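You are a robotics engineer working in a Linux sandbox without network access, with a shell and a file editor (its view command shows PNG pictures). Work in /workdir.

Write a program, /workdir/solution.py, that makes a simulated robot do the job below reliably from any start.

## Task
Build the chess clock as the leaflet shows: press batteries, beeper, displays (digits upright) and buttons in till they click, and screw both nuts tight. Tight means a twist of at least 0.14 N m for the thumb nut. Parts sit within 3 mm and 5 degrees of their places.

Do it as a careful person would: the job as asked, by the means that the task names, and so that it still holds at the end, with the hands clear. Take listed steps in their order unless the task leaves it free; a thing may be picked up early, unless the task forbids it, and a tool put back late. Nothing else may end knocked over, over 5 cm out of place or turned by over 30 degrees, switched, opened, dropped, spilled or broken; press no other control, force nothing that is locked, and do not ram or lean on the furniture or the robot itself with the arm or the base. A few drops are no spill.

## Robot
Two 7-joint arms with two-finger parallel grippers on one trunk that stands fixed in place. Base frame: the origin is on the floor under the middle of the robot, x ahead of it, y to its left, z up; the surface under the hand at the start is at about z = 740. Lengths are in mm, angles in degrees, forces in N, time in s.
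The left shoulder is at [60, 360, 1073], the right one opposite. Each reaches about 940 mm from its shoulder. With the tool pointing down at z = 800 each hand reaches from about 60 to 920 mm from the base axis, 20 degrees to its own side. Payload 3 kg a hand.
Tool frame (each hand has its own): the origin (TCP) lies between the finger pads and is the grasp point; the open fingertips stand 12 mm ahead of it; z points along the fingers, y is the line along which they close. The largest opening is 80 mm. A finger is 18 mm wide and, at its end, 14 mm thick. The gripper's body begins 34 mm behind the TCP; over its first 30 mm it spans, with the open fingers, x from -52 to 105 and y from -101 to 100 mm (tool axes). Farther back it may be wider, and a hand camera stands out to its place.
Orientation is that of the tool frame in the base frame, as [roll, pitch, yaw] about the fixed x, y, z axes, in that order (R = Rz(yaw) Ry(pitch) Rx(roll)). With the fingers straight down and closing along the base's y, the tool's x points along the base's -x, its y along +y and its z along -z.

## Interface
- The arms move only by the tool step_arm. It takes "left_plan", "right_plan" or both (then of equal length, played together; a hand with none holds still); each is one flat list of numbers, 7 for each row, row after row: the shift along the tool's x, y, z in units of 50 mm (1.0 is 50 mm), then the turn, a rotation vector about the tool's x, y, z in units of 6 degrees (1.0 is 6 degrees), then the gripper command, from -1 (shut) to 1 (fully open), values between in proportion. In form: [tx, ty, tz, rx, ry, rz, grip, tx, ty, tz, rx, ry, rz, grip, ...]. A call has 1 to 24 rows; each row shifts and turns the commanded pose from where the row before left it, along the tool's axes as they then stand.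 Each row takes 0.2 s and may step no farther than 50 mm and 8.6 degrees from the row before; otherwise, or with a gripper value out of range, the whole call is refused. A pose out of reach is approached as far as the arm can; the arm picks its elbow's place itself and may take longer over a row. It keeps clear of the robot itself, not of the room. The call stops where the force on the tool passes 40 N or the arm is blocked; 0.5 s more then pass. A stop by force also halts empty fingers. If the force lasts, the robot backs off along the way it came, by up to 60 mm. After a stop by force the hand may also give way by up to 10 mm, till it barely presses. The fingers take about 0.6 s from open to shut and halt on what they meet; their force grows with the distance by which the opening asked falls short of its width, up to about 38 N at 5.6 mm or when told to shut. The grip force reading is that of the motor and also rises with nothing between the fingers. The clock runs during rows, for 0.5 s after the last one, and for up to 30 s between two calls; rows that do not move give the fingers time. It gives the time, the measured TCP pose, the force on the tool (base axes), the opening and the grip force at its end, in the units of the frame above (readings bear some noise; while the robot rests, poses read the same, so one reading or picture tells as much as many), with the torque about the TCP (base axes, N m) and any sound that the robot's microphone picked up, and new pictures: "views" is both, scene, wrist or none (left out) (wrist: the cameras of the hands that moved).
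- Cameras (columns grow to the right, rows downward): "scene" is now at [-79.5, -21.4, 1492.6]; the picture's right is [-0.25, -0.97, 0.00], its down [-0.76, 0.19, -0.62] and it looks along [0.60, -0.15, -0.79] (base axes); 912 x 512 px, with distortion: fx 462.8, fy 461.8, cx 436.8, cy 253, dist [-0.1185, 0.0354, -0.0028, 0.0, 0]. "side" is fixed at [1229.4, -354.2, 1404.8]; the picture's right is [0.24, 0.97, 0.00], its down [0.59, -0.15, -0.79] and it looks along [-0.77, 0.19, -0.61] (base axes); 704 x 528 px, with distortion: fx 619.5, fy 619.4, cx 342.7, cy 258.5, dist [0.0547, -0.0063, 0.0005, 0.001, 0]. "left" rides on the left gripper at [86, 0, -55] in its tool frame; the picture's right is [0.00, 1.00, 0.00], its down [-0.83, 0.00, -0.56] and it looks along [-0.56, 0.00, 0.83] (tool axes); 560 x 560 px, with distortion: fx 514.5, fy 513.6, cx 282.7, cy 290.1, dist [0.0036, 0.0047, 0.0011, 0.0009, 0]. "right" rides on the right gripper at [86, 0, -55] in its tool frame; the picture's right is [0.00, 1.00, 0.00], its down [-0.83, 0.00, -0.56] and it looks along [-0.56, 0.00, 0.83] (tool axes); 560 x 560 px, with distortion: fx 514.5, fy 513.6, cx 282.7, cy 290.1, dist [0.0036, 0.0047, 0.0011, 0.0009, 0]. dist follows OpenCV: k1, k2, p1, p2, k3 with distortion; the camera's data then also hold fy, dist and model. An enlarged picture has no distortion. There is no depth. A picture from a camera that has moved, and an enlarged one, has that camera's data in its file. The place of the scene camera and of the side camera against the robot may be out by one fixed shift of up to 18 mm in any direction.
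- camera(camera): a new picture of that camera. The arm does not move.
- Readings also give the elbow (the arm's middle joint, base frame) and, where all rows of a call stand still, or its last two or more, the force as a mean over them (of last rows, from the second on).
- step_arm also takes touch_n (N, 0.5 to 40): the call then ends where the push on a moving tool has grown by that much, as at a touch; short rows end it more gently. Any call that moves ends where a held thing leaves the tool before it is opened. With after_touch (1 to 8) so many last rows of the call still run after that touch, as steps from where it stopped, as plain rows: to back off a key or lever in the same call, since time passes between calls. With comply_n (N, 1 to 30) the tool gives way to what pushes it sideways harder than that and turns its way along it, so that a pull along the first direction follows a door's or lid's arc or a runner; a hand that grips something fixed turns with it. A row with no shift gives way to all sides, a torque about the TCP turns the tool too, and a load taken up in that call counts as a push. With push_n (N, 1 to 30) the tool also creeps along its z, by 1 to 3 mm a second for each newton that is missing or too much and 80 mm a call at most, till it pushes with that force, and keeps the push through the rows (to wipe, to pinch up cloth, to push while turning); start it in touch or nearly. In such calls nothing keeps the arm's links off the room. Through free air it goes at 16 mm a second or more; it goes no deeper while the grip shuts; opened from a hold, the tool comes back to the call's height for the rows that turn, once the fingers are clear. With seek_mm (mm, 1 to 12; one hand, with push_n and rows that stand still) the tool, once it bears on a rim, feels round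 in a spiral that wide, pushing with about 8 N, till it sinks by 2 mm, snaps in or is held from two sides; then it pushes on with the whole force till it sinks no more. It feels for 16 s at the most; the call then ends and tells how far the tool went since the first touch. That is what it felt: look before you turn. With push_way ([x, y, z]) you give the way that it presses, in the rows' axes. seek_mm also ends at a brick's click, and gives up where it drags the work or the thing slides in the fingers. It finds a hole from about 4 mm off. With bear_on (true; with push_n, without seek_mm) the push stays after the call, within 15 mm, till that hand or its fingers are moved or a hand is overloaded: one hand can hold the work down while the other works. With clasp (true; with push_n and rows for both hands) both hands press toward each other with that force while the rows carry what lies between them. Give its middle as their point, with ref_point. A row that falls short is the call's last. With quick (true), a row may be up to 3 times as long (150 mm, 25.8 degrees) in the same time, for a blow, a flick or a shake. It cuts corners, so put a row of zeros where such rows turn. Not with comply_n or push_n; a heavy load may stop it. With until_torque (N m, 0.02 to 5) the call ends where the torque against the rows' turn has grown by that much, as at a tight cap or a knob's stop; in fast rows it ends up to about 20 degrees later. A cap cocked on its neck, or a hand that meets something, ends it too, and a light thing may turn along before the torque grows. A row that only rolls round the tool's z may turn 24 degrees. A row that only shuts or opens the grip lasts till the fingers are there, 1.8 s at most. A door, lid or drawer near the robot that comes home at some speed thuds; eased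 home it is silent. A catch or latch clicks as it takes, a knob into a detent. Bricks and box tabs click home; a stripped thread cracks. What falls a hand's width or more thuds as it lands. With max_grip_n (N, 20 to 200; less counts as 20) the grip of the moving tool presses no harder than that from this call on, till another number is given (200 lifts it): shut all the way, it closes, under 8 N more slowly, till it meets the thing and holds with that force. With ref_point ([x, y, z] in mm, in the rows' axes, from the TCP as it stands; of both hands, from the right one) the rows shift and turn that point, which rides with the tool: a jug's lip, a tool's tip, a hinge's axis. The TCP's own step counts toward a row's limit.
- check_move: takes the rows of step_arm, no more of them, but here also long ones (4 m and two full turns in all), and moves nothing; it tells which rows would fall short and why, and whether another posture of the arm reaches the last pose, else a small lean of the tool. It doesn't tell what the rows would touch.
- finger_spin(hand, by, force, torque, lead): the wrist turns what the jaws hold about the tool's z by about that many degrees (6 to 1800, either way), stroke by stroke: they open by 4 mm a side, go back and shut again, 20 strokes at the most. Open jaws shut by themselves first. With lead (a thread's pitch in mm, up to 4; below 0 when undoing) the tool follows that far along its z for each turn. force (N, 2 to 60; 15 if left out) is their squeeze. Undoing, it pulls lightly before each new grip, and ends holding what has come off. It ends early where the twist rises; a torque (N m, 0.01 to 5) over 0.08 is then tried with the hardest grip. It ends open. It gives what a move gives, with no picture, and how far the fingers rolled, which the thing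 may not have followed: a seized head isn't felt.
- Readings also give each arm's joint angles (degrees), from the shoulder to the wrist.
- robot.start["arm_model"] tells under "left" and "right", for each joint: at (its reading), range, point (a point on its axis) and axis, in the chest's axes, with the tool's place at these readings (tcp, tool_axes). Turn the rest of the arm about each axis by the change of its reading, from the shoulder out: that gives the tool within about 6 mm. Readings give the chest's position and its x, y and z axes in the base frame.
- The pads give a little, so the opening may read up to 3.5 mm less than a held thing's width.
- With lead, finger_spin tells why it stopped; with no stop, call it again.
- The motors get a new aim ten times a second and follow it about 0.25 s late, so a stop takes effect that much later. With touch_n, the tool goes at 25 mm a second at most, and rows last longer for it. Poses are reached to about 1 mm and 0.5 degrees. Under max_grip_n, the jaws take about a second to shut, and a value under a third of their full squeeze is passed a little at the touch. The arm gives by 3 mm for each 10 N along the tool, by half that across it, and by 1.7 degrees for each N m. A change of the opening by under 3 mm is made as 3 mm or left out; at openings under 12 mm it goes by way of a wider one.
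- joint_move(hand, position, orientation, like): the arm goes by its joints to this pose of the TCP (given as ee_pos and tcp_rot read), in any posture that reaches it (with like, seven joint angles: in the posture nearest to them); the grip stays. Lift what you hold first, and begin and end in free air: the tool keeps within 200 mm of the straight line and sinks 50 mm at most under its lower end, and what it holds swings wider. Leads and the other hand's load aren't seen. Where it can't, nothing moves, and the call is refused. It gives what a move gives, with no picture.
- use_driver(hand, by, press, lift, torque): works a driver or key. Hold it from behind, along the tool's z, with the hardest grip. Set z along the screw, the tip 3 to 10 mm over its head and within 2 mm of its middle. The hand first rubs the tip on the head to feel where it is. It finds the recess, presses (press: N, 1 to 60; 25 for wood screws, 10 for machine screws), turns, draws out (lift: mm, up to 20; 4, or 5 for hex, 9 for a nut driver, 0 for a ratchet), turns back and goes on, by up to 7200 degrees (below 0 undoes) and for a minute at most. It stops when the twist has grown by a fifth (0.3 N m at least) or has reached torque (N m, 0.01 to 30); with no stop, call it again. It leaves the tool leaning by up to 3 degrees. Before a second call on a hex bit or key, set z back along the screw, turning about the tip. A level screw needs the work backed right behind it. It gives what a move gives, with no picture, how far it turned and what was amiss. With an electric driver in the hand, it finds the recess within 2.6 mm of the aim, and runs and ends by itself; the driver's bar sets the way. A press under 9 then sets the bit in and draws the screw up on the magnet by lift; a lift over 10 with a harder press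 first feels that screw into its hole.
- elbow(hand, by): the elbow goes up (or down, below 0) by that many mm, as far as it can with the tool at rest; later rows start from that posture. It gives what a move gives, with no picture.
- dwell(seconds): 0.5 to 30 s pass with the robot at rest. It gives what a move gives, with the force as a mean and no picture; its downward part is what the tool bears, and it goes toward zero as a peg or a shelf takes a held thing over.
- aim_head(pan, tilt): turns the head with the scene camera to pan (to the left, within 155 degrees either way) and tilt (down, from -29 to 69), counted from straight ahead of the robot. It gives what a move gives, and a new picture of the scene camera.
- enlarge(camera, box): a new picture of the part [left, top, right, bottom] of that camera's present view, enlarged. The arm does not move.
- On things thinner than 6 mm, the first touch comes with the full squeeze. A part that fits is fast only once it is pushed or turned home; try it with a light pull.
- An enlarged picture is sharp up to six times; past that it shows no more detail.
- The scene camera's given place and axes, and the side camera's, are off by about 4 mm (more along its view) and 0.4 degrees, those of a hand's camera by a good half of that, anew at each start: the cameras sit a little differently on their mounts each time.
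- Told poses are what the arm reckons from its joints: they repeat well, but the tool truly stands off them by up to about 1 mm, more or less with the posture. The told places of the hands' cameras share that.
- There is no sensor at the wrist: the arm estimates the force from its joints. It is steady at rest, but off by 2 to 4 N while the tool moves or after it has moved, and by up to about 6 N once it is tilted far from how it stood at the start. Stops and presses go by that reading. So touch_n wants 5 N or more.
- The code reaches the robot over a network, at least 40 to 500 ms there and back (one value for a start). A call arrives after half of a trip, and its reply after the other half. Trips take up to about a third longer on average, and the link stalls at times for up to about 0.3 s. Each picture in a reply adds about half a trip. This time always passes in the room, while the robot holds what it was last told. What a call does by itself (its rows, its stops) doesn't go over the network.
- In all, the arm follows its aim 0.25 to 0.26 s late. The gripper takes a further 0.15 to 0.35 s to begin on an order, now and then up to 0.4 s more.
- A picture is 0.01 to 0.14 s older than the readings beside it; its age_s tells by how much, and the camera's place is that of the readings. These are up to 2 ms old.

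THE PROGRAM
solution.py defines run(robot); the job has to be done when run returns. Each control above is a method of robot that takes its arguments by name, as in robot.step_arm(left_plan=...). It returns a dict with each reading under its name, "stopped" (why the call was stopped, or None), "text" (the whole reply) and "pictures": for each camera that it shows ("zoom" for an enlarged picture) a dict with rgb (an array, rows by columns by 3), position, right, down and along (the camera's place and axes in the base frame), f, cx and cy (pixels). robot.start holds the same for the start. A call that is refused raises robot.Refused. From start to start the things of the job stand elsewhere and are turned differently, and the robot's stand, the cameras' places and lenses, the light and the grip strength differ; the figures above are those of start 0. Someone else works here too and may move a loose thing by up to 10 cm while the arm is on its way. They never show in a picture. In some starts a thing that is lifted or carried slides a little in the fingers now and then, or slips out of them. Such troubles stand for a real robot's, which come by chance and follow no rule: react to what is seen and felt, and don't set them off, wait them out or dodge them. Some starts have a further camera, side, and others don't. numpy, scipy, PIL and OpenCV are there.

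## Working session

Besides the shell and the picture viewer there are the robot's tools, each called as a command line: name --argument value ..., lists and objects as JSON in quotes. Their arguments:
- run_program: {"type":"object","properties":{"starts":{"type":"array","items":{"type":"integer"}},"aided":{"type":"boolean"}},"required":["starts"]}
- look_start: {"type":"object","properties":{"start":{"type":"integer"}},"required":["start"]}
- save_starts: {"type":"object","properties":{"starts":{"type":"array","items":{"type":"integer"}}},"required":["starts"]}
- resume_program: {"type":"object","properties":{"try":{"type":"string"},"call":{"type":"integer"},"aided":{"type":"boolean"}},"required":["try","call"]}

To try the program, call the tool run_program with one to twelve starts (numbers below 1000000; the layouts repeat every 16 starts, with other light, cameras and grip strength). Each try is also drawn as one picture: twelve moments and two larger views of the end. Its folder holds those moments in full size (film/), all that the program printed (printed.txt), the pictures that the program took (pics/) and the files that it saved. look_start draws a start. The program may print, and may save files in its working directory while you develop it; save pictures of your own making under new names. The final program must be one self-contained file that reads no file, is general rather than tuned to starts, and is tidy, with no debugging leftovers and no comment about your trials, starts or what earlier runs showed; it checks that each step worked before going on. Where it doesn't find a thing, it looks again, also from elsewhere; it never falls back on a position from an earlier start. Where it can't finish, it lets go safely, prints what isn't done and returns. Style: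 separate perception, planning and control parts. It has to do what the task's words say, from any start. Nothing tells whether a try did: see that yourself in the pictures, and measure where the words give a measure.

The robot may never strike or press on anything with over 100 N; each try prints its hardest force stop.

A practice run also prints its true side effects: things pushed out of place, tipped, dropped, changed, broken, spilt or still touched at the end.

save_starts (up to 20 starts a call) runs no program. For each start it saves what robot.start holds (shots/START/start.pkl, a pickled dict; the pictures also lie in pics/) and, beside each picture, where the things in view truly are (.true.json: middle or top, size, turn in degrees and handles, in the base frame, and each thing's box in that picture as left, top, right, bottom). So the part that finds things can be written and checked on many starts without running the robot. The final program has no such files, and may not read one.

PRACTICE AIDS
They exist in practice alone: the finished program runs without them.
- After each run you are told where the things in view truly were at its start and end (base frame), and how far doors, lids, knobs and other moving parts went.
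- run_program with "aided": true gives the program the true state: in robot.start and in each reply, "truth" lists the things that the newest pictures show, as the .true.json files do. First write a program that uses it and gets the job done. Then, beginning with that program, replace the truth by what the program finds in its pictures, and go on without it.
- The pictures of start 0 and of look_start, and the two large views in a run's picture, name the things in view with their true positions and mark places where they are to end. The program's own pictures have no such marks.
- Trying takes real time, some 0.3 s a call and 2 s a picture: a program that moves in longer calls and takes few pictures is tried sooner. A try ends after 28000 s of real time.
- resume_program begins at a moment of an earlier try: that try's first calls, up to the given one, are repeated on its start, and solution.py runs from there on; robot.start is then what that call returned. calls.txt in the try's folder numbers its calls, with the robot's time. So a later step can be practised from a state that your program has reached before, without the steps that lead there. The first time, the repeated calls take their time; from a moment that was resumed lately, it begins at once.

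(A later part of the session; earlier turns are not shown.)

View /workdir/runs/058_start2027/film.png

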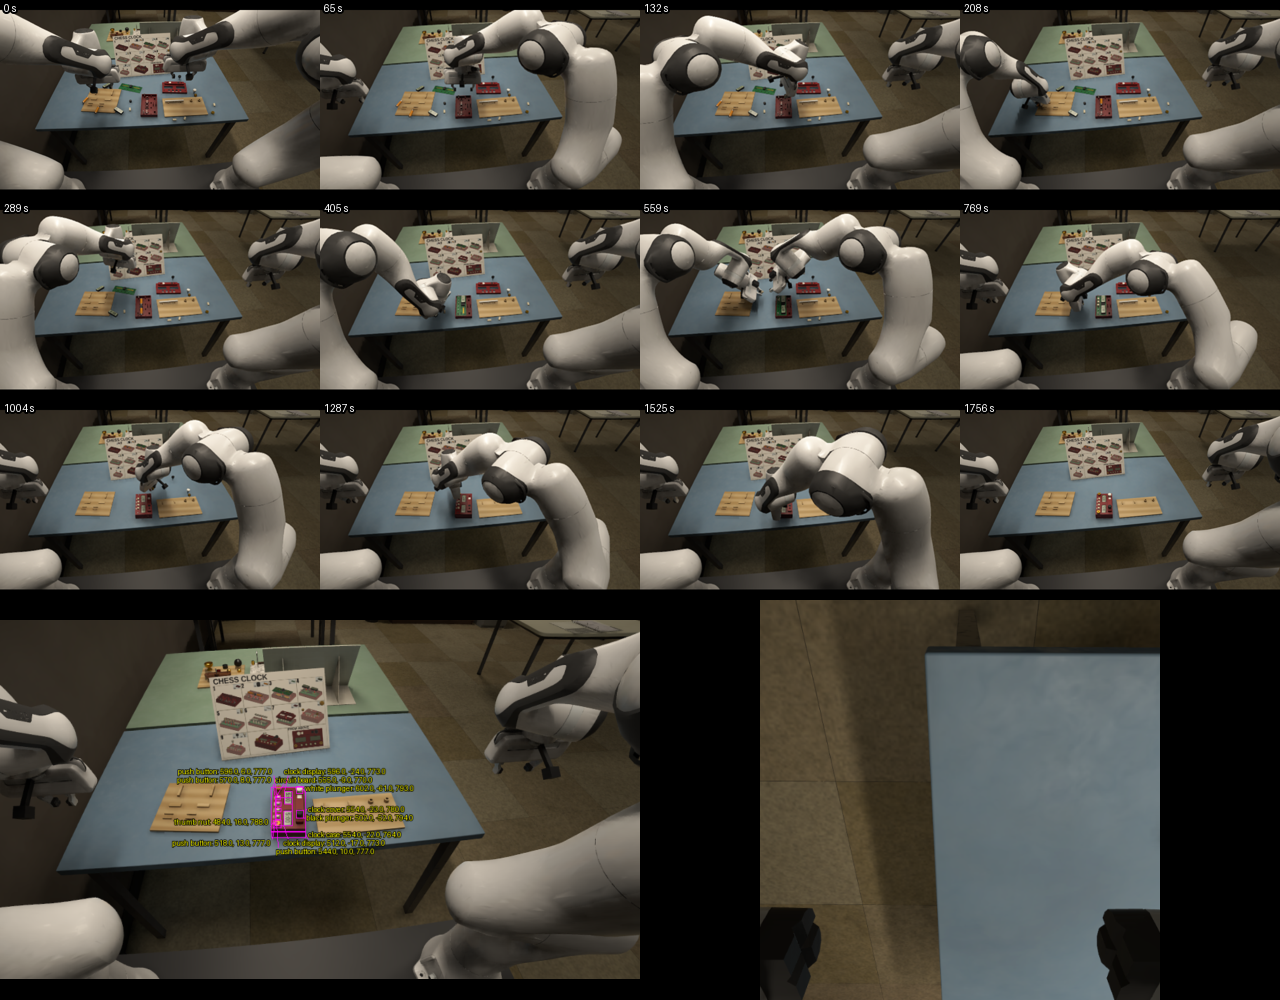

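run_program --starts '[2036,2037,2038,2039,2040,2041,2042,2043,2052,2053,2054,2055]' --aided false

```text
start 2036: the program ran to its end; ended at 2431 s after 987 calls; force stops 0; side effects: none; picture: runs/059_start2036/film.png
truly, at the start (base frame, mm): clock case middle [610.0, -30.0, 764.0], turned -90.0 degrees; circuit board middle [599.0, 169.0, 763.0], turned -168.0 degrees; rocker bar middle [572.0, -230.0, 760.0], turned -90.0 degrees; clock cover middle [790.0, -337.0, 754.0], turned -30.0 degrees; white plunger middle [481.0, -50.0, 758.0], turned 117.0 degrees; black plunger middle [426.0, -258.0, 758.0], turned -174.0 degrees; battery middle [499.0, 58.0, 747.0], turned -48.0 degrees; battery middle [760.0, 169.0, 747.0], turned 135.0 degrees; beeper middle [516.0, -90.0, 747.0], turned 152.0 degrees; clock display middle [433.0, 202.0, 747.0], turned 110.0 degrees; clock display middle [698.0, 4.0, 747.0], turned 77.0 degrees; push button middle [760.0, -60.0, 746.0], turned -87.0 degrees; push button middle [541.0, -288.0, 754.0], turned -166.0 degrees; push button middle [548.0, -136.0, 746.0], turned -2.0 degrees; push button middle [690.0, -477.0, 746.0], turned -175.0 degrees; thumb nut middle [449.0, -437.0, 747.0], turned 173.0 degrees
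truly, at the end (base frame, mm): clock case middle [602.0, -26.0, 764.0], turned -88.0 degrees; circuit board middle [588.0, -27.0, 770.0], turned -88.0 degrees; rocker bar middle [636.0, -25.0, 770.0], turned -88.0 degrees; clock cover middle [602.0, -26.0, 780.0], turned -88.0 degrees; white plunger middle [635.0, 25.0, 793.0], turned 135.0 degrees; black plunger middle [638.0, -75.0, 794.0], turned -159.0 degrees; battery middle [589.0, -67.0, 755.0], turned -88.0 degrees; battery middle [586.0, 13.0, 755.0], turned 92.0 degrees; beeper middle [588.0, -27.0, 753.0], turned 125.0 degrees; clock display middle [601.0, -68.0, 773.0], turned -88.0 degrees; clock display middle [599.0, 16.0, 773.0], turned -88.0 degrees; push button middle [571.0, -40.0, 777.0], turned -22.0 degrees; push button middle [570.0, -14.0, 777.0], turned -137.0 degrees; push button middle [571.0, -66.0, 777.0], turned -142.0 degrees; push button middle [569.0, 12.0, 777.0], turned -1.0 degrees; thumb nut middle [572.0, -100.0, 788.0], turned 162.0 degrees
Setback: the beeper does not click.
The chess clock is built.

start 2037: the program ran to its end; ended at 1808 s after 846 calls; force stops 0; side effects: none; picture: runs/059_start2037/film.png
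truly, at the start (base frame, mm): clock case middle [587.0, -93.0, 764.0], turned -87.0 degrees; circuit board middle [750.0, 259.0, 759.0], turned 14.0 degrees; rocker bar middle [572.0, -280.0, 760.0], turned -90.0 degrees; clock cover middle [726.0, -316.0, 754.0], turned -77.0 degrees; white plunger middle [601.0, -447.0, 766.0], turned -140.0 degrees; black plunger middle [651.0, -442.0, 758.0], turned 37.0 degrees; battery middle [465.0, 281.0, 747.0], turned 39.0 degrees; battery middle [554.0, 40.0, 747.0], turned 11.0 degrees; beeper middle [501.0, -156.0, 747.0], turned 67.0 degrees; clock display middle [510.0, 114.0, 751.0], turned -50.0 degrees; clock display middle [608.0, 121.0, 755.0], turned -19.0 degrees; push button middle [630.0, -330.0, 746.0], turned -166.0 degrees; push button middle [713.0, -52.0, 746.0], turned 108.0 degrees; push button middle [690.0, -147.0, 746.0], turned 5.0 degrees; push button middle [560.0, -534.0, 746.0], turned 48.0 degrees; thumb nut middle [444.0, -299.0, 747.0], turned 174.0 degrees
truly, at the end (base frame, mm): clock case middle [583.0, -99.0, 764.0], turned -86.0 degrees; circuit board middle [569.0, -100.0, 770.0], turned -86.0 degrees; rocker bar middle [617.0, -97.0, 770.0], turned -86.0 degrees; clock cover middle [583.0, -98.0, 780.0], turned -86.0 degrees; white plunger middle [613.0, -46.0, 793.0], turned -90.0 degrees; black plunger middle [621.0, -145.0, 794.0], turned 11.0 degrees; battery middle [567.0, -60.0, 755.0], turned 94.0 degrees; battery middle [572.0, -140.0, 755.0], turned 94.0 degrees; beeper middle [569.0, -100.0, 753.0], turned 131.0 degrees; clock display middle [585.0, -141.0, 773.0], turned -86.0 degrees; clock display middle [578.0, -57.0, 773.0], turned -86.0 degrees; push button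 middle [552.0, -114.0, 777.0], turned -38.0 degrees; push button middle [550.0, -89.0, 777.0], turned -131.0 degrees; push button middle [548.0, -63.0, 777.0], turned 1.0 degrees; push button middle [554.0, -140.0, 777.0], turned -169.0 degrees; thumb nut middle [556.0, -174.0, 788.0], turned -149.0 degrees
Setback: the board is not where it was.
Setback: the left arm was stopped: stopped in row 3 (left hand): the held thing left the tool; the commanded pose is now the measured one.
The chess clock is built.

start 2038: the program ran to its end; ended at 2767 s after 1258 calls; force stops 0; side effects: none; picture: runs/059_start2038/film.png
truly, at the start (base frame, mm): clock case middle [518.0, -144.0, 764.0], turned -76.0 degrees; circuit board middle [703.0, -155.0, 747.0], turned 83.0 degrees; rocker bar middle [539.0, -336.0, 760.0], turned -89.0 degrees; clock cover middle [649.0, -347.0, 754.0], turned -89.0 degrees; white plunger middle [478.0, -449.0, 766.0], turned -143.0 degrees; black plunger middle [500.0, -619.0, 758.0], turned 124.0 degrees; battery middle [665.0, -16.0, 747.0], turned 89.0 degrees; battery middle [402.0, -111.0, 747.0], turned -24.0 degrees; beeper middle [475.0, 115.0, 755.0], turned -39.0 degrees; clock display middle [407.0, -36.0, 747.0], turned 72.0 degrees; clock display middle [650.0, 180.0, 755.0], turned 36.0 degrees; push button middle [740.0, -338.0, 746.0], turned 143.0 degrees; push button middle [625.0, -167.0, 746.0], turned 57.0 degrees; push button middle [415.0, -189.0, 746.0], turned 172.0 degrees; push button middle [639.0, -492.0, 746.0], turned 179.0 degrees; thumb nut middle [501.0, -350.0, 755.0], turned 68.0 degrees
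truly, at the end (base frame, mm): clock case middle [510.0, -155.0, 764.0], turned -80.0 degrees; circuit board middle [496.0, -157.0, 770.0], turned -80.0 degrees; rocker bar middle [543.0, -149.0, 770.0], turned -80.0 degrees; clock cover middle [510.0, -155.0, 780.0], turned -80.0 degrees; white plunger middle [536.0, -101.0, 794.0], turned -117.0 degrees; black plunger middle [553.0, -200.0, 793.0], turned 179.0 degrees; battery middle [490.0, -118.0, 755.0], turned 100.0 degrees; battery middle [503.0, -197.0, 755.0], turned -80.0 degrees; beeper middle [496.0, -157.0, 753.0], turned -15.0 degrees; clock display middle [501.0, -114.0, 773.0], turned -80.0 degrees; clock display middle [515.0, -196.0, 773.0], turned -80.0 degrees; push button middle [485.0, -198.0, 777.0], turned 26.0 degrees; push button middle [476.0, -147.0, 777.0], turned 56.0 degrees; push button middle [472.0, -122.0, 777.0], turned -174.0 degrees; push button middle [481.0, -173.0, 777.0], turned -34.0 degrees; thumb nut middle [467.0, -88.0, 788.0], turned 58.0 degrees
Setback: the fingers closed to 0.0 mm on the board.
Setback: the right display does not go in.
Setback: the right display does not go in.
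Setback: the right arm was stopped: stopped in row 4 (right hand): the held thing left the tool; the commanded pose is now the measured one.
Setback: the right nut does not go in.
Setback: the right arm was stopped: stopped in row 11 (right hand): the held thing left the tool; the commanded pose is now the measured one.
The chess clock is built.

start 2039: the program ran to its end; ended at 2097 s after 956 calls; force stops 0; side effects: none; picture: runs/059_start2039/film.png
truly, at the start (base frame, mm): clock case middle [725.0, 7.0, 764.0], turned -90.0 degrees; circuit board middle [738.0, 198.0, 763.0], turned -67.0 degrees; rocker bar middle [672.0, -180.0, 760.0], turned -90.0 degrees; clock cover middle [877.0, -284.0, 754.0], turned -22.0 degrees; white plunger middle [813.0, -111.0, 758.0], turned 172.0 degrees; black plunger middle [857.0, -135.0, 758.0], turned 147.0 degrees; battery middle [586.0, 404.0, 747.0], turned -18.0 degrees; battery middle [594.0, 242.0, 755.0], turned 49.0 degrees; beeper middle [630.0, -11.0, 747.0], turned -134.0 degrees; clock display middle [839.0, 238.0, 747.0], turned -75.0 degrees; clock display middle [534.0, 194.0, 747.0], turned -105.0 degrees; push button middle [825.0, -49.0, 746.0], turned 12.0 degrees; push button middle [616.0, -61.0, 746.0], turned -1.0 degrees; push button middle [574.0, 5.0, 746.0], turned -136.0 degrees; push button middle [622.0, 31.0, 746.0], turned 13.0 degrees; thumb nut middle [628.0, -312.0, 755.0], turned -54.0 degrees
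truly, at the end (base frame, mm): clock case middle [620.0, 23.0, 764.0], turned 2.0 degrees; circuit board middle [621.0, 10.0, 770.0], turned 1.0 degrees; rocker bar middle [619.0, 57.0, 770.0], turned -178.0 degrees; clock cover middle [620.0, 23.0, 780.0], turned 1.0 degrees; white plunger middle [570.0, 56.0, 794.0], turned -142.0 degrees; black plunger middle [669.0, 59.0, 793.0], turned 163.0 degrees; battery middle [580.0, 8.0, 755.0], turned 2.0 degrees; battery middle [660.0, 10.0, 755.0], turned -178.0 degrees; beeper middle [620.0, 9.0, 753.0], turned -100.0 degrees; clock display middle [662.0, 23.0, 773.0], turned 1.0 degrees; clock display middle [578.0, 21.0, 773.0], turned 1.0 degrees; push button middle [660.0, -7.0, 777.0], turned -44.0 degrees; push button middle [634.0, -8.0, 777.0], turned -132.0 degrees; push button middle [608.0, -9.0, 777.0], turned 112.0 degrees; push button middle [582.0, -9.0, 777.0], turned -106.0 degrees; thumb nut middle [693.0, -7.0, 788.0], turned -82.0 degrees
The chess clock is built.

start 2040: the program ran to its end; ended at 2177 s after 997 calls; force stops 0; side effects: none; picture: runs/059_start2040/film.png
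truly, at the start (base frame, mm): clock case middle [801.0, 42.0, 764.0], turned -89.0 degrees; circuit board middle [609.0, 403.0, 757.0], turned 166.0 degrees; rocker bar middle [682.0, -83.0, 760.0], turned -91.0 degrees; clock cover middle [817.0, -204.0, 754.0], turned -110.0 degrees; white plunger middle [628.0, -160.0, 766.0], turned 104.0 degrees; black plunger middle [658.0, 151.0, 758.0], turned -2.0 degrees; battery middle [869.0, 219.0, 747.0], turned -107.0 degrees; battery middle [524.0, 189.0, 747.0], turned 102.0 degrees; beeper middle [712.0, 117.0, 747.0], turned -83.0 degrees; clock display middle [577.0, 43.0, 747.0], turned 19.0 degrees; clock display middle [588.0, 237.0, 754.0], turned -131.0 degrees; push button middle [650.0, -18.0, 754.0], turned -142.0 degrees; push button middle [677.0, 44.0, 746.0], turned -42.0 degrees; push button middle [683.0, -356.0, 746.0], turned -103.0 degrees; push button middle [653.0, -267.0, 754.0], turned 164.0 degrees; thumb nut middle [623.0, -317.0, 747.0], turned 123.0 degrees
truly, at the end (base frame, mm): clock case middle [581.0, 88.0, 764.0], turned -88.0 degrees; circuit board middle [567.0, 88.0, 770.0], turned -88.0 degrees; rocker bar middle [615.0, 89.0, 770.0], turned -88.0 degrees; clock cover middle [581.0, 89.0, 780.0], turned -88.0 degrees; white plunger middle [613.0, 141.0, 793.0], turned 137.0 degrees; black plunger middle [617.0, 40.0, 794.0], turned 150.0 degrees; battery middle [568.0, 48.0, 755.0], turned 92.0 degrees; battery middle [565.0, 127.0, 755.0], turned 92.0 degrees; beeper middle [567.0, 88.0, 753.0], turned -112.0 degrees; clock display middle [577.0, 130.0, 773.0], turned -88.0 degrees; clock display middle [580.0, 46.0, 773.0], turned -88.0 degrees; push button middle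 [548.0, 100.0, 777.0], turned -160.0 degrees; push button middle [549.0, 74.0, 777.0], turned 162.0 degrees; push button middle [547.0, 126.0, 777.0], turned 2.0 degrees; push button middle [550.0, 48.0, 777.0], turned 89.0 degrees; thumb nut middle [551.0, 14.0, 788.0], turned 143.0 degrees
The chess clock is built.

start 2041: the program ran to its end; ended at 720 s after 457 calls; force stops 0; side effects: clock case on the floor; clock cell on the floor; clock cell on the floor; clock beeper on the floor; picture: runs/059_start2041/film.png
truly, at the start (base frame, mm): clock case middle [646.0, -56.0, 764.0], turned 89.0 degrees; circuit board middle [749.0, 128.0, 759.0], turned -23.0 degrees; rocker bar middle [642.0, -261.0, 760.0], turned -90.0 degrees; clock cover middle [750.0, -310.0, 754.0], turned -90.0 degrees; white plunger middle [569.0, -382.0, 766.0], turned -79.0 degrees; black plunger middle [615.0, -516.0, 758.0], turned 81.0 degrees; battery middle [496.0, 169.0, 747.0], turned 101.0 degrees; battery middle [755.0, -137.0, 747.0], turned 99.0 degrees; beeper middle [501.0, -44.0, 747.0], turned -109.0 degrees; clock display middle [519.0, 284.0, 747.0], turned -88.0 degrees; clock display middle [589.0, 141.0, 755.0], turned -18.0 degrees; push button middle [899.0, -318.0, 746.0], turned -73.0 degrees; push button middle [668.0, -510.0, 746.0], turned 61.0 degrees; push button middle [842.0, -156.0, 746.0], turned -16.0 degrees; push button middle [711.0, -184.0, 746.0], turned 79.0 degrees; thumb nut middle [516.0, -452.0, 750.0], turned 103.0 degrees
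truly, at the end (base frame, mm): clock case middle [-15.0, -394.0, 24.0], turned -77.0 degrees; circuit board middle [520.0, -40.0, 747.0], turned -90.0 degrees; rocker bar middle [642.0, -261.0, 760.0], turned -90.0 degrees; clock cover middle [750.0, -310.0, 754.0], turned -90.0 degrees; white plunger middle [569.0, -382.0, 766.0], turned -79.0 degrees; black plunger middle [615.0, -516.0, 758.0], turned 81.0 degrees; battery middle [-37.0, -358.0, 17.0], turned -77.0 degrees; battery middle [-19.0, -436.0, 16.0], turned -78.0 degrees; beeper middle [-28.0, -397.0, 13.0], turned 89.0 degrees; clock display middle [519.0, 284.0, 747.0], turned -88.0 degrees; clock display middle [589.0, 141.0, 755.0], turned -18.0 degrees; push button middle [899.0, -318.0, 746.0], turned -73.0 degrees; push button middle [668.0, -510.0, 746.0], turned 61.0 degrees; push button middle [842.0, -156.0, 746.0], turned -16.0 degrees; push button middle [711.0, -184.0, 746.0], turned 79.0 degrees; thumb nut middle [516.0, -452.0, 750.0], turned 103.0 degrees
Setback: the clock is not where it was.
Setback: the clock is not where it was.
Setback: the left arm was stopped: stopped in row 9 (left hand): the held thing left the tool; the commanded pose is now the measured one.
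Setback: the clock is not where it was.
Setback: the clock is not where it was.
Setback: the clock is not where it was.
Setback: the clock is not where it was.
Setback: the clock is not where it was.
Setback: the clock is not where it was.
Setback: the clock is not where it was.
Setback: the clock is not where it was.
Setback: the clock is not where it was.
Not done: put the board in; put the left display in; put the right display in; put the button 1 in; put the button 2 in; put the button 3 in; put the button 4 in; put the rocker bar in; put the cover in; put the left nut in; tighten the left nut; put the right nut in; tighten the right nut; put the white plunger in; put the black plunger in.

start 2042: the program ran to its end; ended at 2082 s after 854 calls; force stops 0; side effects: none; picture: runs/059_start2042/film.png
truly, at the start (base frame, mm): clock case middle [660.0, -30.0, 764.0], turned -90.0 degrees; circuit board middle [789.0, 167.0, 752.0], turned 78.0 degrees; rocker bar middle [609.0, -219.0, 760.0], turned -91.0 degrees; clock cover middle [802.0, -305.0, 754.0], turned -106.0 degrees; white plunger middle [569.0, -235.0, 766.0], turned -15.0 degrees; black plunger middle [618.0, -482.0, 758.0], turned -115.0 degrees; battery middle [613.0, 137.0, 754.0], turned -96.0 degrees; battery middle [653.0, 143.0, 755.0], turned 76.0 degrees; beeper middle [756.0, 344.0, 755.0], turned 22.0 degrees; clock display middle [509.0, 187.0, 747.0], turned -106.0 degrees; clock display middle [761.0, -64.0, 747.0], turned 167.0 degrees; push button middle [573.0, 97.0, 746.0], turned -101.0 degrees; push button middle [628.0, -324.0, 754.0], turned 89.0 degrees; push button middle [737.0, -168.0, 746.0], turned -58.0 degrees; push button middle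 [699.0, -149.0, 746.0], turned 120.0 degrees; thumb nut middle [561.0, -96.0, 747.0], turned -134.0 degrees
truly, at the end (base frame, mm): clock case middle [659.0, -32.0, 764.0], turned -91.0 degrees; circuit board middle [645.0, -31.0, 770.0], turned -91.0 degrees; rocker bar middle [694.0, -32.0, 770.0], turned -91.0 degrees; clock cover middle [659.0, -31.0, 780.0], turned -91.0 degrees; white plunger middle [695.0, 18.0, 794.0], turned -2.0 degrees; black plunger middle [692.0, -83.0, 793.0], turned -72.0 degrees; battery middle [644.0, -71.0, 755.0], turned -91.0 degrees; battery middle [646.0, 9.0, 755.0], turned 89.0 degrees; beeper middle [645.0, -31.0, 753.0], turned -25.0 degrees; clock display middle [658.0, 10.0, 773.0], turned -91.0 degrees; clock display middle [656.0, -74.0, 773.0], turned -91.0 degrees; push button middle [628.0, 8.0, 777.0], turned 1.0 degrees; push button middle [626.0, -70.0, 777.0], turned -30.0 degrees; push button middle [627.0, -44.0, 777.0], turned -45.0 degrees; push button middle [628.0, -18.0, 777.0], turned -135.0 degrees; thumb nut middle [626.0, -104.0, 788.0], turned -133.0 degrees
The chess clock is built.

start 2043: the program ran to its end; ended at 2122 s after 1037 calls; force stops 0; side effects: none; picture: runs/059_start2043/film.png
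truly, at the start (base frame, mm): clock case middle [553.0, -18.0, 764.0], turned 177.0 degrees; circuit board middle [728.0, 108.0, 747.0], turned -110.0 degrees; rocker bar middle [572.0, -180.0, 760.0], turned -90.0 degrees; clock cover middle [705.0, -201.0, 754.0], turned -95.0 degrees; white plunger middle [651.0, -331.0, 758.0], turned 138.0 degrees; black plunger middle [802.0, -255.0, 758.0], turned 166.0 degrees; battery middle [617.0, 401.0, 755.0], turned -25.0 degrees; battery middle [528.0, 306.0, 755.0], turned -14.0 degrees; beeper middle [597.0, 102.0, 747.0], turned -93.0 degrees; clock display middle [753.0, 279.0, 751.0], turned 139.0 degrees; clock display middle [519.0, 171.0, 752.0], turned -124.0 degrees; push button middle [529.0, 103.0, 746.0], turned -177.0 degrees; push button middle [440.0, -223.0, 746.0], turned 153.0 degrees; push button middle [533.0, -438.0, 746.0], turned 171.0 degrees; push button middle [436.0, -161.0, 746.0], turned -89.0 degrees; thumb nut middle [621.0, -334.0, 750.0], turned -91.0 degrees
truly, at the end (base frame, mm): clock case middle [554.0, -20.0, 764.0], turned 175.0 degrees; circuit board middle [556.0, -6.0, 770.0], turned 175.0 degrees; rocker bar middle [552.0, -53.0, 770.0], turned 175.0 degrees; clock cover middle [555.0, -19.0, 780.0], turned 175.0 degrees; white plunger middle [603.0, -58.0, 793.0], turned -166.0 degrees; black plunger middle [502.0, -50.0, 794.0], turned -169.0 degrees; battery middle [516.0, -2.0, 755.0], turned -5.0 degrees; battery middle [595.0, -9.0, 755.0], turned -4.0 degrees; beeper middle [555.0, -6.0, 753.0], turned -19.0 degrees; clock display middle [596.0, -21.0, 773.0], turned 175.0 degrees; clock display middle [513.0, -14.0, 773.0], turned 175.0 degrees; push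 button middle [596.0, 9.0, 777.0], turned 85.0 degrees; push button middle [518.0, 16.0, 777.0], turned -11.0 degrees; push button middle [570.0, 11.0, 777.0], turned -46.0 degrees; push button middle [544.0, 13.0, 777.0], turned 55.0 degrees; thumb nut middle [484.0, 18.0, 788.0], turned -151.0 degrees
Setback: the right arm was stopped: the grip shut on nothing.
Setback: the right nut does not sit in its place.
The chess clock is built.

start 2052: the program ran to its end; ended at 1962 s after 918 calls; force stops 0; side effects: none; picture: runs/059_start2052/film.png
truly, at the start (base frame, mm): clock case middle [610.0, -30.0, 764.0], turned -90.0 degrees; circuit board middle [599.0, 169.0, 763.0], turned -168.0 degrees; rocker bar middle [572.0, -230.0, 760.0], turned -90.0 degrees; clock cover middle [790.0, -337.0, 754.0], turned -30.0 degrees; white plunger middle [481.0, -50.0, 758.0], turned 117.0 degrees; black plunger middle [426.0, -258.0, 758.0], turned -174.0 degrees; battery middle [499.0, 58.0, 747.0], turned -48.0 degrees; battery middle [760.0, 169.0, 747.0], turned 135.0 degrees; beeper middle [516.0, -91.0, 747.0], turned 152.0 degrees; clock display middle [433.0, 202.0, 747.0], turned 110.0 degrees; clock display middle [698.0, 4.0, 747.0], turned 77.0 degrees; push button middle [760.0, -61.0, 746.0], turned -87.0 degrees; push button middle [541.0, -288.0, 754.0], turned -166.0 degrees; push button middle [548.0, -136.0, 746.0], turned -2.0 degrees; push button middle [690.0, -477.0, 746.0], turned -175.0 degrees; thumb nut middle [449.0, -437.0, 747.0], turned 173.0 degrees
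truly, at the end (base frame, mm): clock case middle [605.0, -32.0, 764.0], turned -86.0 degrees; circuit board middle [592.0, -33.0, 770.0], turned -86.0 degrees; rocker bar middle [639.0, -30.0, 770.0], turned -86.0 degrees; clock cover middle [606.0, -32.0, 780.0], turned -86.0 degrees; white plunger middle [637.0, 20.0, 794.0], turned 136.0 degrees; black plunger middle [643.0, -80.0, 793.0], turned -156.0 degrees; battery middle [594.0, -73.0, 755.0], turned -86.0 degrees; battery middle [589.0, 7.0, 755.0], turned 94.0 degrees; beeper middle [591.0, -33.0, 753.0], turned 110.0 degrees; clock display middle [607.0, -74.0, 773.0], turned -86.0 degrees; clock display middle [601.0, 10.0, 773.0], turned -86.0 degrees; push button middle [575.0, -47.0, 777.0], turned -19.0 degrees; push button middle [573.0, -21.0, 777.0], turned -132.0 degrees; push button middle [576.0, -73.0, 777.0], turned 4.0 degrees; push button middle [571.0, 5.0, 777.0], turned 0.0 degrees; thumb nut middle [578.0, -107.0, 788.0], turned -163.0 degrees
Setback: the left arm was stopped: stopped in row 6 (left hand): the held thing left the tool; the commanded pose is now the measured one.
Setback: the fingers closed to 0.0 mm on the button.
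The chess clock is built.

start 2053: the program ran to its end; ended at 1840 s after 818 calls; force stops 0; side effects: none; picture: runs/059_start2053/film.png
truly, at the start (base frame, mm): clock case middle [587.0, -93.0, 764.0], turned -87.0 degrees; circuit board middle [750.0, 259.0, 759.0], turned 14.0 degrees; rocker bar middle [572.0, -280.0, 760.0], turned -90.0 degrees; clock cover middle [726.0, -316.0, 754.0], turned -77.0 degrees; white plunger middle [601.0, -447.0, 766.0], turned -140.0 degrees; black plunger middle [651.0, -442.0, 758.0], turned 37.0 degrees; battery middle [465.0, 281.0, 747.0], turned 39.0 degrees; battery middle [554.0, 40.0, 747.0], turned 11.0 degrees; beeper middle [501.0, -156.0, 747.0], turned 67.0 degrees; clock display middle [510.0, 114.0, 751.0], turned -50.0 degrees; clock display middle [608.0, 121.0, 755.0], turned -19.0 degrees; push button middle [630.0, -330.0, 746.0], turned -166.0 degrees; push button middle [713.0, -52.0, 746.0], turned 108.0 degrees; push button middle [690.0, -147.0, 746.0], turned 5.0 degrees; push button middle [560.0, -534.0, 746.0], turned 48.0 degrees; thumb nut middle [444.0, -299.0, 747.0], turned 174.0 degrees
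truly, at the end (base frame, mm): clock case middle [584.0, -100.0, 764.0], turned -85.0 degrees; circuit board middle [571.0, -101.0, 770.0], turned -86.0 degrees; rocker bar middle [618.0, -97.0, 770.0], turned -86.0 degrees; clock cover middle [585.0, -100.0, 780.0], turned -85.0 degrees; white plunger middle [615.0, -47.0, 794.0], turned -90.0 degrees; black plunger middle [622.0, -147.0, 793.0], turned 12.0 degrees; battery middle [567.0, -61.0, 755.0], turned 95.0 degrees; battery middle [573.0, -141.0, 755.0], turned 95.0 degrees; beeper middle [570.0, -101.0, 753.0], turned 132.0 degrees; clock display middle [586.0, -142.0, 773.0], turned -86.0 degrees; clock display middle [580.0, -58.0, 773.0], turned -86.0 degrees; push button middle [556.0, -141.0, 777.0], turned -83.0 degrees; push button middle [554.0, -115.0, 777.0], turned -41.0 degrees; push button middle [550.0, -63.0, 777.0], turned 7.0 degrees; push button middle [552.0, -89.0, 777.0], turned -125.0 degrees; thumb nut middle [558.0, -175.0, 788.0], turned -147.0 degrees
The chess clock is built.

start 2054: the program ran to its end; ended at 2024 s after 974 calls; force stops 0; side effects: none; picture: runs/059_start2054/film.png
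truly, at the start (base frame, mm): clock case middle [518.0, -144.0, 764.0], turned -76.0 degrees; circuit board middle [703.0, -155.0, 747.0], turned 83.0 degrees; rocker bar middle [539.0, -336.0, 760.0], turned -89.0 degrees; clock cover middle [649.0, -347.0, 754.0], turned -89.0 degrees; white plunger middle [478.0, -449.0, 766.0], turned -143.0 degrees; black plunger middle [500.0, -619.0, 758.0], turned 124.0 degrees; battery middle [665.0, -16.0, 747.0], turned 89.0 degrees; battery middle [402.0, -111.0, 747.0], turned -24.0 degrees; beeper middle [475.0, 115.0, 755.0], turned -39.0 degrees; clock display middle [407.0, -36.0, 747.0], turned 72.0 degrees; clock display middle [650.0, 180.0, 755.0], turned 36.0 degrees; push button middle [740.0, -338.0, 746.0], turned 143.0 degrees; push button middle [625.0, -167.0, 746.0], turned 57.0 degrees; push button middle [415.0, -189.0, 746.0], turned 172.0 degrees; push button middle [639.0, -492.0, 746.0], turned 179.0 degrees; thumb nut middle [501.0, -350.0, 755.0], turned 68.0 degrees
truly, at the end (base frame, mm): clock case middle [517.0, -148.0, 764.0], turned -77.0 degrees; circuit board middle [503.0, -152.0, 770.0], turned -77.0 degrees; rocker bar middle [549.0, -140.0, 770.0], turned -77.0 degrees; clock cover middle [517.0, -149.0, 780.0], turned -76.0 degrees; white plunger middle [538.0, -93.0, 794.0], turned -100.0 degrees; black plunger middle [562.0, -190.0, 793.0], turned 167.0 degrees; battery middle [494.0, -113.0, 755.0], turned 103.0 degrees; battery middle [513.0, -190.0, 755.0], turned -77.0 degrees; beeper middle [503.0, -151.0, 753.0], turned 3.0 degrees; clock display middle [524.0, -190.0, 773.0], turned -76.0 degrees; clock display middle [505.0, -108.0, 773.0], turned -77.0 degrees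; push button middle [488.0, -169.0, 777.0], turned -81.0 degrees; push button middle [476.0, -118.0, 777.0], turned -21.0 degrees; push button middle [482.0, -143.0, 777.0], turned -113.0 degrees; push button middle [494.0, -194.0, 777.0], turned -171.0 degrees; thumb nut middle [469.0, -85.0, 788.0], turned 62.0 degrees
Setback: the right arm was stopped: stopped in row 5 (right hand): the held thing left the tool; the commanded pose is now the measured one.
Setback: the button is not where it was.
Setback: the right arm was stopped: stopped in row 15 (right hand): the held thing left the tool; the commanded pose is now the measured one.
Setback: the right arm was stopped: stopped in row 19 (right hand): the held thing left the tool; the commanded pose is now the measured one.
The chess clock is built.

start 2055: the program ran to its end; ended at 2031 s after 952 calls; force stops 0; side effects: none; picture: runs/059_start2055/film.png
truly, at the start (base frame, mm): clock case middle [725.0, 7.0, 764.0], turned -90.0 degrees; circuit board middle [738.0, 198.0, 763.0], turned -67.0 degrees; rocker bar middle [672.0, -180.0, 760.0], turned -90.0 degrees; clock cover middle [877.0, -284.0, 754.0], turned -22.0 degrees; white plunger middle [813.0, -111.0, 758.0], turned 172.0 degrees; black plunger middle [857.0, -135.0, 758.0], turned 147.0 degrees; battery middle [586.0, 404.0, 747.0], turned -18.0 degrees; battery middle [594.0, 242.0, 755.0], turned 49.0 degrees; beeper middle [630.0, -11.0, 747.0], turned -134.0 degrees; clock display middle [839.0, 238.0, 747.0], turned -75.0 degrees; clock display middle [534.0, 194.0, 747.0], turned -105.0 degrees; push button middle [825.0, -49.0, 746.0], turned 12.0 degrees; push button middle [616.0, -61.0, 746.0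], turned -1.0 degrees; push button middle [574.0, 5.0, 746.0], turned -136.0 degrees; push button middle [622.0, 31.0, 746.0], turned 13.0 degrees; thumb nut middle [628.0, -312.0, 755.0], turned -54.0 degrees
truly, at the end (base frame, mm): clock case middle [620.0, -2.0, 764.0], turned -164.0 degrees; circuit board middle [616.0, 13.0, 770.0], turned -164.0 degrees; rocker bar middle [630.0, -34.0, 770.0], turned -164.0 degrees; clock cover middle [621.0, -1.0, 780.0], turned -163.0 degrees; white plunger middle [679.0, -19.0, 793.0], turned -156.0 degrees; black plunger middle [582.0, -48.0, 794.0], turned -92.0 degrees; battery middle [655.0, 23.0, 755.0], turned -163.0 degrees; battery middle [578.0, 1.0, 755.0], turned 16.0 degrees; beeper middle [616.0, 12.0, 753.0], turned -13.0 degrees; clock display middle [580.0, -11.0, 773.0], turned -164.0 degrees; clock display middle [660.0, 13.0, 773.0], turned -164.0 degrees; push button middle [599.0, 26.0, 777.0], turned -91.0 degrees; push button middle [649.0, 41.0, 777.0], turned -88.0 degrees; push button middle [574.0, 19.0, 777.0], turned 180.0 degrees; push button middle [624.0, 34.0, 777.0], turned 75.0 degrees; thumb nut middle [541.0, 9.0, 788.0], turned -61.0 degrees
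Setback: the fingers closed to 0.0 mm on the button.
The chess clock is built.
```

View /workdir/runs/059_start2041/film.png

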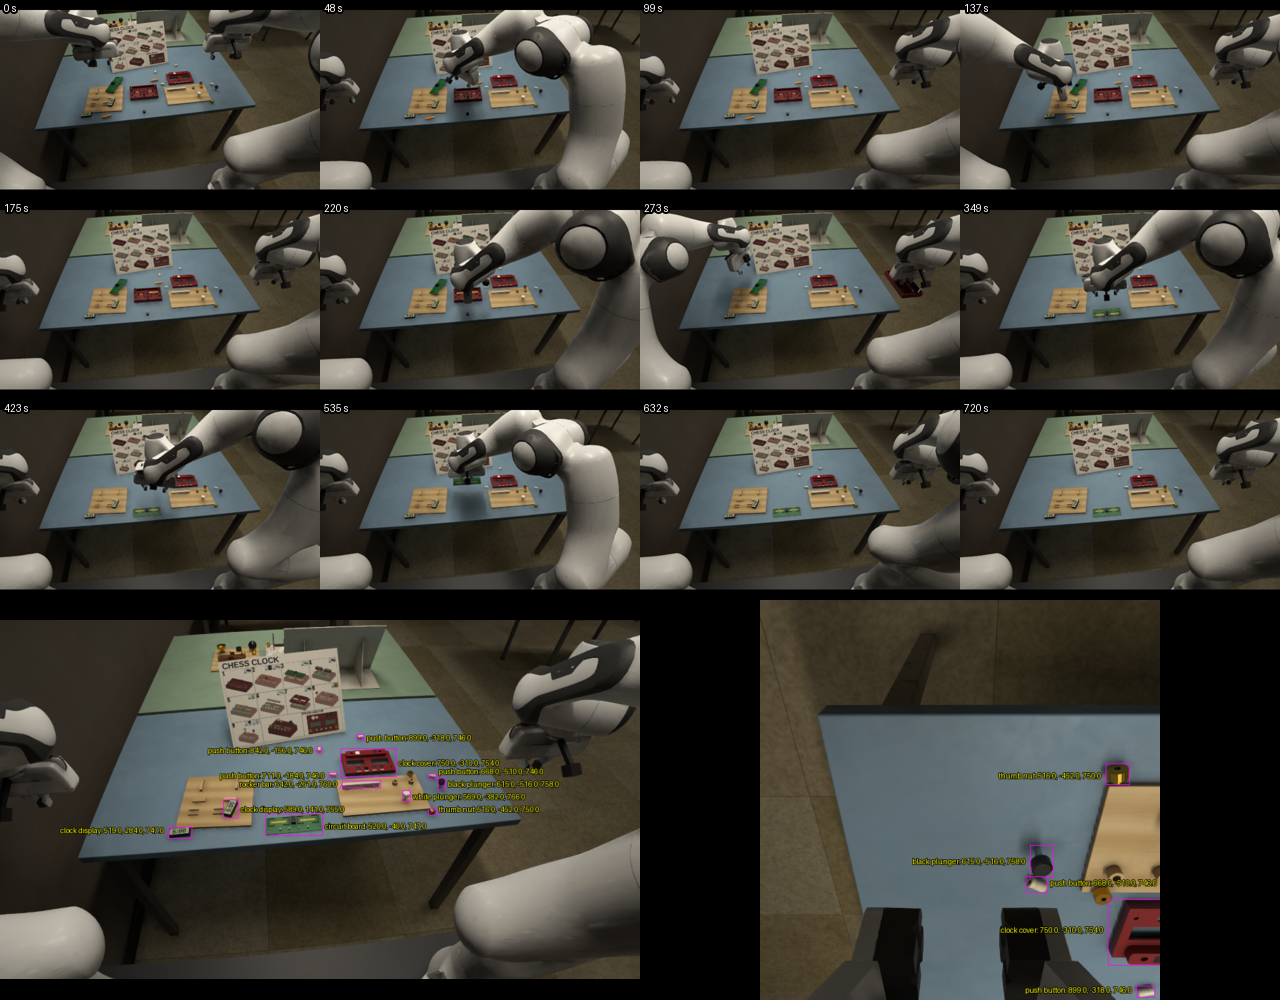

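```bash
cd /workdir; awk '$1>=120 && $1<=260 {printf "%s:%s:%s  ",$1,$2,$4} END{print ""}' runs/059_start2041/calls.txt; ls runs/059_start2041/pics | grep png | sed -n 40,125p | tr '\n' ' '; cat src/64_handler.py; sed -n 1,40p src/66_fitter.py
```

```text
120:213.3:step_arm  121:214.9:step_arm  122:219.1:step_arm  123:220.0:step_arm  124:220.1:enlarge  125:221.3:step_arm  126:221.4:enlarge  127:222.7:step_arm  128:222.8:enlarge  129:225.3:step_arm  130:226.2:step_arm  131:226.3:enlarge  132:228.0:step_arm  133:229.8:step_arm  134:231.3:step_arm  135:232.9:step_arm  136:234.0:step_arm  137:235.2:step_arm  138:237.4:step_arm  139:238.6:step_arm  140:238.6:enlarge  141:238.9:camera  142:240.6:step_arm  143:240.6:enlarge  144:240.9:camera  145:242.1:step_arm  146:243.9:step_arm  147:245.4:step_arm  148:247.4:step_arm  149:249.5:step_arm  150:252.5:step_arm  151:256.7:step_arm  152:258.1:step_arm  153:259.6:step_arm  154:263.5:step_arm  155:264.5:step_arm  156:269.2:step_arm  157:270.2:step_arm  158:270.2:camera  159:271.6:step_arm  160:271.6:enlarge  161:273.4:step_arm  162:273.4:enlarge  163:276.4:step_arm  164:277.3:step_arm  165:277.4:camera  166:279.2:step_arm  167:280.9:step_arm  168:282.5:step_arm  169:284.0:step_arm  170:285.9:step_arm  171:287.3:step_arm  172:291.6:step_arm  173:292.6:step_arm  174:292.7:camera  175:293.0:enlarge  176:295.2:dwell  177:296.5:step_arm  178:297.5:step_arm  179:297.5:camera  180:298.0:enlarge  181:300.2:dwell  182:303.0:step_arm  183:304.0:step_arm  184:304.1:camera  185:305.5:step_arm  186:308.2:step_arm  187:309.7:dwell  188:313.9:step_arm  189:315.0:step_arm  190:316.7:joint_move  191:317.8:step_arm  192:318.9:aim_head  193:319.0:enlarge  194:319.1:enlarge  195:319.2:enlarge  196:319.3:enlarge  197:319.4:enlarge  198:319.4:enlarge  199:319.5:enlarge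  200:319.6:enlarge  201:319.7:enlarge  202:319.8:enlarge  203:319.9:enlarge  204:320.0:enlarge  205:349.4:step_arm  206:350.3:step_arm  207:350.4:camera  208:351.9:step_arm  209:352.0:enlarge  210:353.1:step_arm  211:353.2:enlarge  212:355.5:step_arm  213:356.5:step_arm  214:356.5:camera  215:358.3:step_arm  216:360.2:step_arm  217:362.0:step_arm  218:363.5:step_arm  219:364.5:step_arm  220:365.8:step_arm  221:368.7:step_arm  222:369.7:step_arm  223:369.7:camera  224:370.1:camera  225:372.3:dwell  226:377.8:step_arm  227:378.7:step_arm  228:379.7:step_arm  229:379.7:camera  230:381.2:step_arm  231:384.7:step_arm  232:386.0:step_arm  233:387.6:step_arm  234:392.9:step_arm  235:393.9:step_arm  236:394.8:step_arm  237:395.9:aim_head  238:396.0:enlarge  239:396.1:enlarge  240:396.2:enlarge  241:396.2:enlarge  242:396.4:enlarge  243:396.4:enlarge  244:396.5:enlarge  245:396.6:enlarge  246:396.7:enlarge  247:396.8:enlarge  248:396.9:enlarge  249:397.0:enlarge  250:423.2:step_arm  251:424.1:step_arm  252:425.1:step_arm  253:427.0:joint_move  254:428.1:step_arm  255:428.2:camera  256:429.7:step_arm  257:429.7:enlarge  258:430.9:step_arm  259:431.0:enlarge  260:433.2:step_arm  
112_zoom.png 114_zoom.png 118_zoom.png 128_zoom.png 129_zoom.png 131_zoom.png 132_right.png 143_zoom.png 146_zoom.png 148_zoom.png 151_zoom.png 161_zoom.png 162_right.png 164_zoom.png 165_right.png 181_left.png 183_zoom.png 186_zoom.png 189_left.png 199_left.png 200_zoom.png 204_left.png 205_zoom.png 209_left.png 218_scene.png 219_zoom.png 220_zoom.png 221_zoom.png 222_zoom.png 223_zoom.png 224_zoom.png 225_zoom.png 226_zoom.png 227_zoom.png 228_zoom.png 229_zoom.png 230_zoom.png 234_right.png 236_zoom.png 238_zoom.png 241_right.png 251_right.png 252_right.png 257_right.png 266_scene.png 267_zoom.png 268_zoom.png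 269_zoom.png 270_zoom.png 271_zoom.png 272_zoom.png 273_zoom.png 274_zoom.png 275_zoom.png 276_zoom.png 277_zoom.png 278_zoom.png 285_right.png 287_zoom.png 289_zoom.png 292_right.png 303_right.png 304_right.png 308_right.png 309_right.png 313_right.png 323_scene.png 324_zoom.png 325_zoom.png 326_zoom.png 327_zoom.png 328_zoom.png 329_zoom.png 330_zoom.png 331_zoom.png 332_zoom.png 333_zoom.png 334_zoom.png 335_zoom.png 341_right.png 343_zoom.png 345_zoom.png 348_right.png 357_right.png 358_right.png 363_right.png class Handler:
    """Picks things up, passes them from hand to hand and sets them down."""

    def __init__(self, crew, inspector):
        self.crew, self.inspector, self.world = crew, inspector, crew.world

    def look_from(self, pick, backs):
        pose = self.crew.planner().lookout(pick.arm, pick.tool, backs)
        if pose is None:
            raise Setback(f"there is no room to look at the {pick.thing.kind.name}")
        self.crew.travel(pick.arm, pose)

    def pick_up(self, things, slot=None):
        """Lifts the handiest of the things, with a grasp chosen at close sight; returns the arm."""
        planner = self.crew.planner(lenient=True)
        pick = cheapest(planner.pick(thing, slot) for thing in things)
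        if pick is None:
            raise Setback(f"the {things[0].kind.name} is out of reach")
        arm, thing = pick.arm, pick.thing
        try:
            arm.opening = 80
            self.look_from(pick, (150, 120, 90))
            self.inspector.look_over(arm, thing)
            pick = self.crew.planner().pick(thing, slot, [arm]) or self.hemmed_in(arm, thing)
            self.look_from(pick, (65, 80, 100))
            self.inspector.look_closely(arm, thing)
            tool = thing.kind.rolled(thing.pose) @ pick.grasp.pose
            arm.opening = pick.opening
            self.reach_in(arm, tool, 22)
            self.grip(arm, thing, pick.grasp, tool)
        except Setback:
            self.world.mishaps.append(pick)
            raise
        self.world.things.remove(thing)
        arm.move(arm.aim.advanced(-30), shift=10)
        return arm

    def hemmed_in(self, arm, thing):
        """Gives a pick up; from the second time on, it first makes room for the next one."""
        if self.world.mishaps_at(thing):
            blocker = self.crew.planner().blocker(thing)
            if blocker:
                self.put_aside(self.pick_up([blocker]))
            else:
                self.draw_out(arm, thing)
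        raise Setback(f"there is no room for the fingers round the {thing.kind.name}")

    def draw_out(self, arm, thing):
        """Draws a thing away from its neighbours with the shut fingertips."""
        planner = self.crew.planner(lenient=True)
        top = np.r_[thing.centre[:2], thing.outline[:, 2].max() + FINGERTIP + 12]
        over = planner.upright_at(top, 0, thing.pose.yaw, [arm])
        if over:
            arm.opening = 0
            self.crew.travel(arm, over.pose)
            if arm.feel(-18 * Z_AXIS, 5):
                arm.play(arm.rows_along([arm.aim.shifted(planner.way_out(arm, thing))], 3), push_n=4)
            arm.move(arm.pose.lifted(30), shift=10)

    def reach_in(self, arm, tool, depth):
        """Brings the open fingers round a thing, giving way if they meet anything."""
        arm.glide(tool.advanced(-depth), tool.R[:, 2])
        if arm.feel(tool.R[:, 2] * depth, 9, 5) and np.linalg.norm(arm.pose.p - tool.p) > 1.5:
            arm.move(arm.pose.advanced(-depth - 10), shift=10)
            raise Setback(f"the {arm.name} fingers met something")

    def grip(self, arm, thing, grasp, tool):
        """Shuts the fingers; the pads square the thing, but what the tool is off along them remains."""
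        arm.set_opening(0)
        if not -3.6 < arm.width - grasp.width < 1.5:
            width = arm.width
            arm.set_opening(max(width, grasp.width) + 5)
            arm.move(arm.aim.advanced(-40), shift=10)
            raise Setback(f"the fingers closed to {width:.1f} mm on the {thing.kind.name}")
        error = (tool.inverse() @ arm.pose).offset_from(Pose()) * [1, 0, 1, 0, 1, 0]
        arm.load = Load(thing, (grasp.pose @ Pose().nudged(error)).inverse(), grasp.width)

    def release(self, arm, spare=4.0):
        """Opens the fingers and draws them off."""
        arm.set_opening((arm.load or arm).width + spare)
        arm.load = None
        arm.move(arm.aim.advanced(-25), shift=6, leeway=np.inf)

    def hand_over(self, giver):
        """Passes a part to the other hand, which takes it from its top."""
        planner, load = self.crew.planner(), giver.load
        taker, meeting = planner.other(giver), planner.meeting(giver)
        if meeting is None:
            raise Setback("there is no room for the hands to meet")
        self.crew.travel(giver, meeting.tool)
        self.inspector.check_load(giver)
        taker.opening = 80
        self.crew.travel(taker, (giver.pose @ self.taking(giver).tool).advanced(-70), alone=False)
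        seen = self.inspector.look_across(taker, giver)
        grasp = self.taking(giver).grasp
        taker.opening = grasp.width + 8
        self.reach_in(taker, seen @ grasp.pose, 14)
        self.grip(taker, load.thing, grasp, seen @ grasp.pose)
        self.release(giver, 8)
        giver.move(giver.aim.advanced(-50))
        return taker

    def taking(self, giver):
        taking = self.crew.planner().taking(giver, giver.load)
        if taking is None:
            raise Setback(f"the {giver.load.kind.name} has slid in the fingers")
        return taking

    def set_down(self, arm, poses):
        """Puts the load down at the first of these poses that the hand can get to."""
        load, planner = arm.load, self.crew.planner()
        handy = (pose for pose in poses if planner.stance(arm, load.tool_for(pose).lifted(3), load.width + 6) < 25)
        pose = next(handy, None)
        if pose is None:
            raise Setback(f"there is no room to put the {load.kind.name} down")
        self.crew.travel(arm, load.tool_for(pose).lifted(60))
        if arm.calibrated:
            with contextlib.suppress(Setback):
                self.inspector.check_load(arm)
        tool = load.tool_for(pose)
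        arm.move(tool.lifted(35), shift=12)
        for _ in range(2):
            if arm.height_over(tool) > 1.5:
                arm.feel(-(arm.height_over(tool) + 3) * Z_AXIS, 6, 3)
        load.thing.pose, load.thing.doubt = pose, 2.0
        self.world.things.append(load.thing)
        self.release(arm, 6)

    def put_aside(self, arm, kept_free=(), slot=None):
        """Sets the load down on a free spot; with a slot, if possible where a new grasp can take it there."""
        load, plan = arm.load, FloorPlan(self.world, self.crew.arms)
        spots, makeshifts = (plan.spots(arm, load.thing, rest, kept_free) for rest in load.rests())
        staging = self.crew.planner().staging(load.kind, spots[::40], slot) if slot else []
        self.set_down(arm, [*staging, *spots, *makeshifts])


class Fitter:
    """Puts the part that a hand holds into its place in the clock."""

    AROUND = list(itertools.product(range(-4, 5), repeat=2))
    ALONG = [(0, 0), (1, 0), (-1, 0), (2, 0), (-2, 0), (3, 0), (-3, 0)]
    TRIES = 21
    PITCH = 0.8                             # of the nuts' thread
    TWISTS = (0.35, 0.28, 0.22, 0.22, 0.2)  # N m; well over the 0.14 asked for, as the reading is noisy

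    def __init__(self, crew, inspector, handler):
        self.crew, self.inspector, self.handler, self.world = crew, inspector, handler, crew.world
        self.clicked = set()

    def placement(self, arm, slot):
        placement = self.crew.planner().placement(arm, arm.load, slot)
        if placement is None:
            raise Setback(f"the {slot.name} cannot be put in as it is held")
        return placement.pose

    def check_load(self, arm, slot):
        """Measures how the load sits in the fingers, and makes sure that it can still go in so."""
        if self.inspector.check_load(arm):
            self.placement(arm, slot)

    def align(self, arm, slot):
        """Brings the load over its slot; returns its place and the case's frame."""
        clock = self.world.clock
        place = self.placement(arm, slot)
        lookout = self.crew.planner().clock_lookout(arm, arm.load.tool_for(clock.pose @ place), clock.pose(place.p))
        if lookout is None:
            raise Setback("there is no room to look at the clock")
        self.crew.travel(arm, lookout)
        self.check_load(arm, slot)
        views = self.inspector.find_clock(arm)
        tool = arm.load.tool_for(clock.pose @ place)
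        arm.move(tool.lifted(90), tool.lifted(slot.entry + 20))
        self.check_load(arm, slot)
        return place, self.world.guided_frame(self.inspector.find_clock(arm, views), slot.base)

    def lower(self, arm, slot, tool, frame):
```

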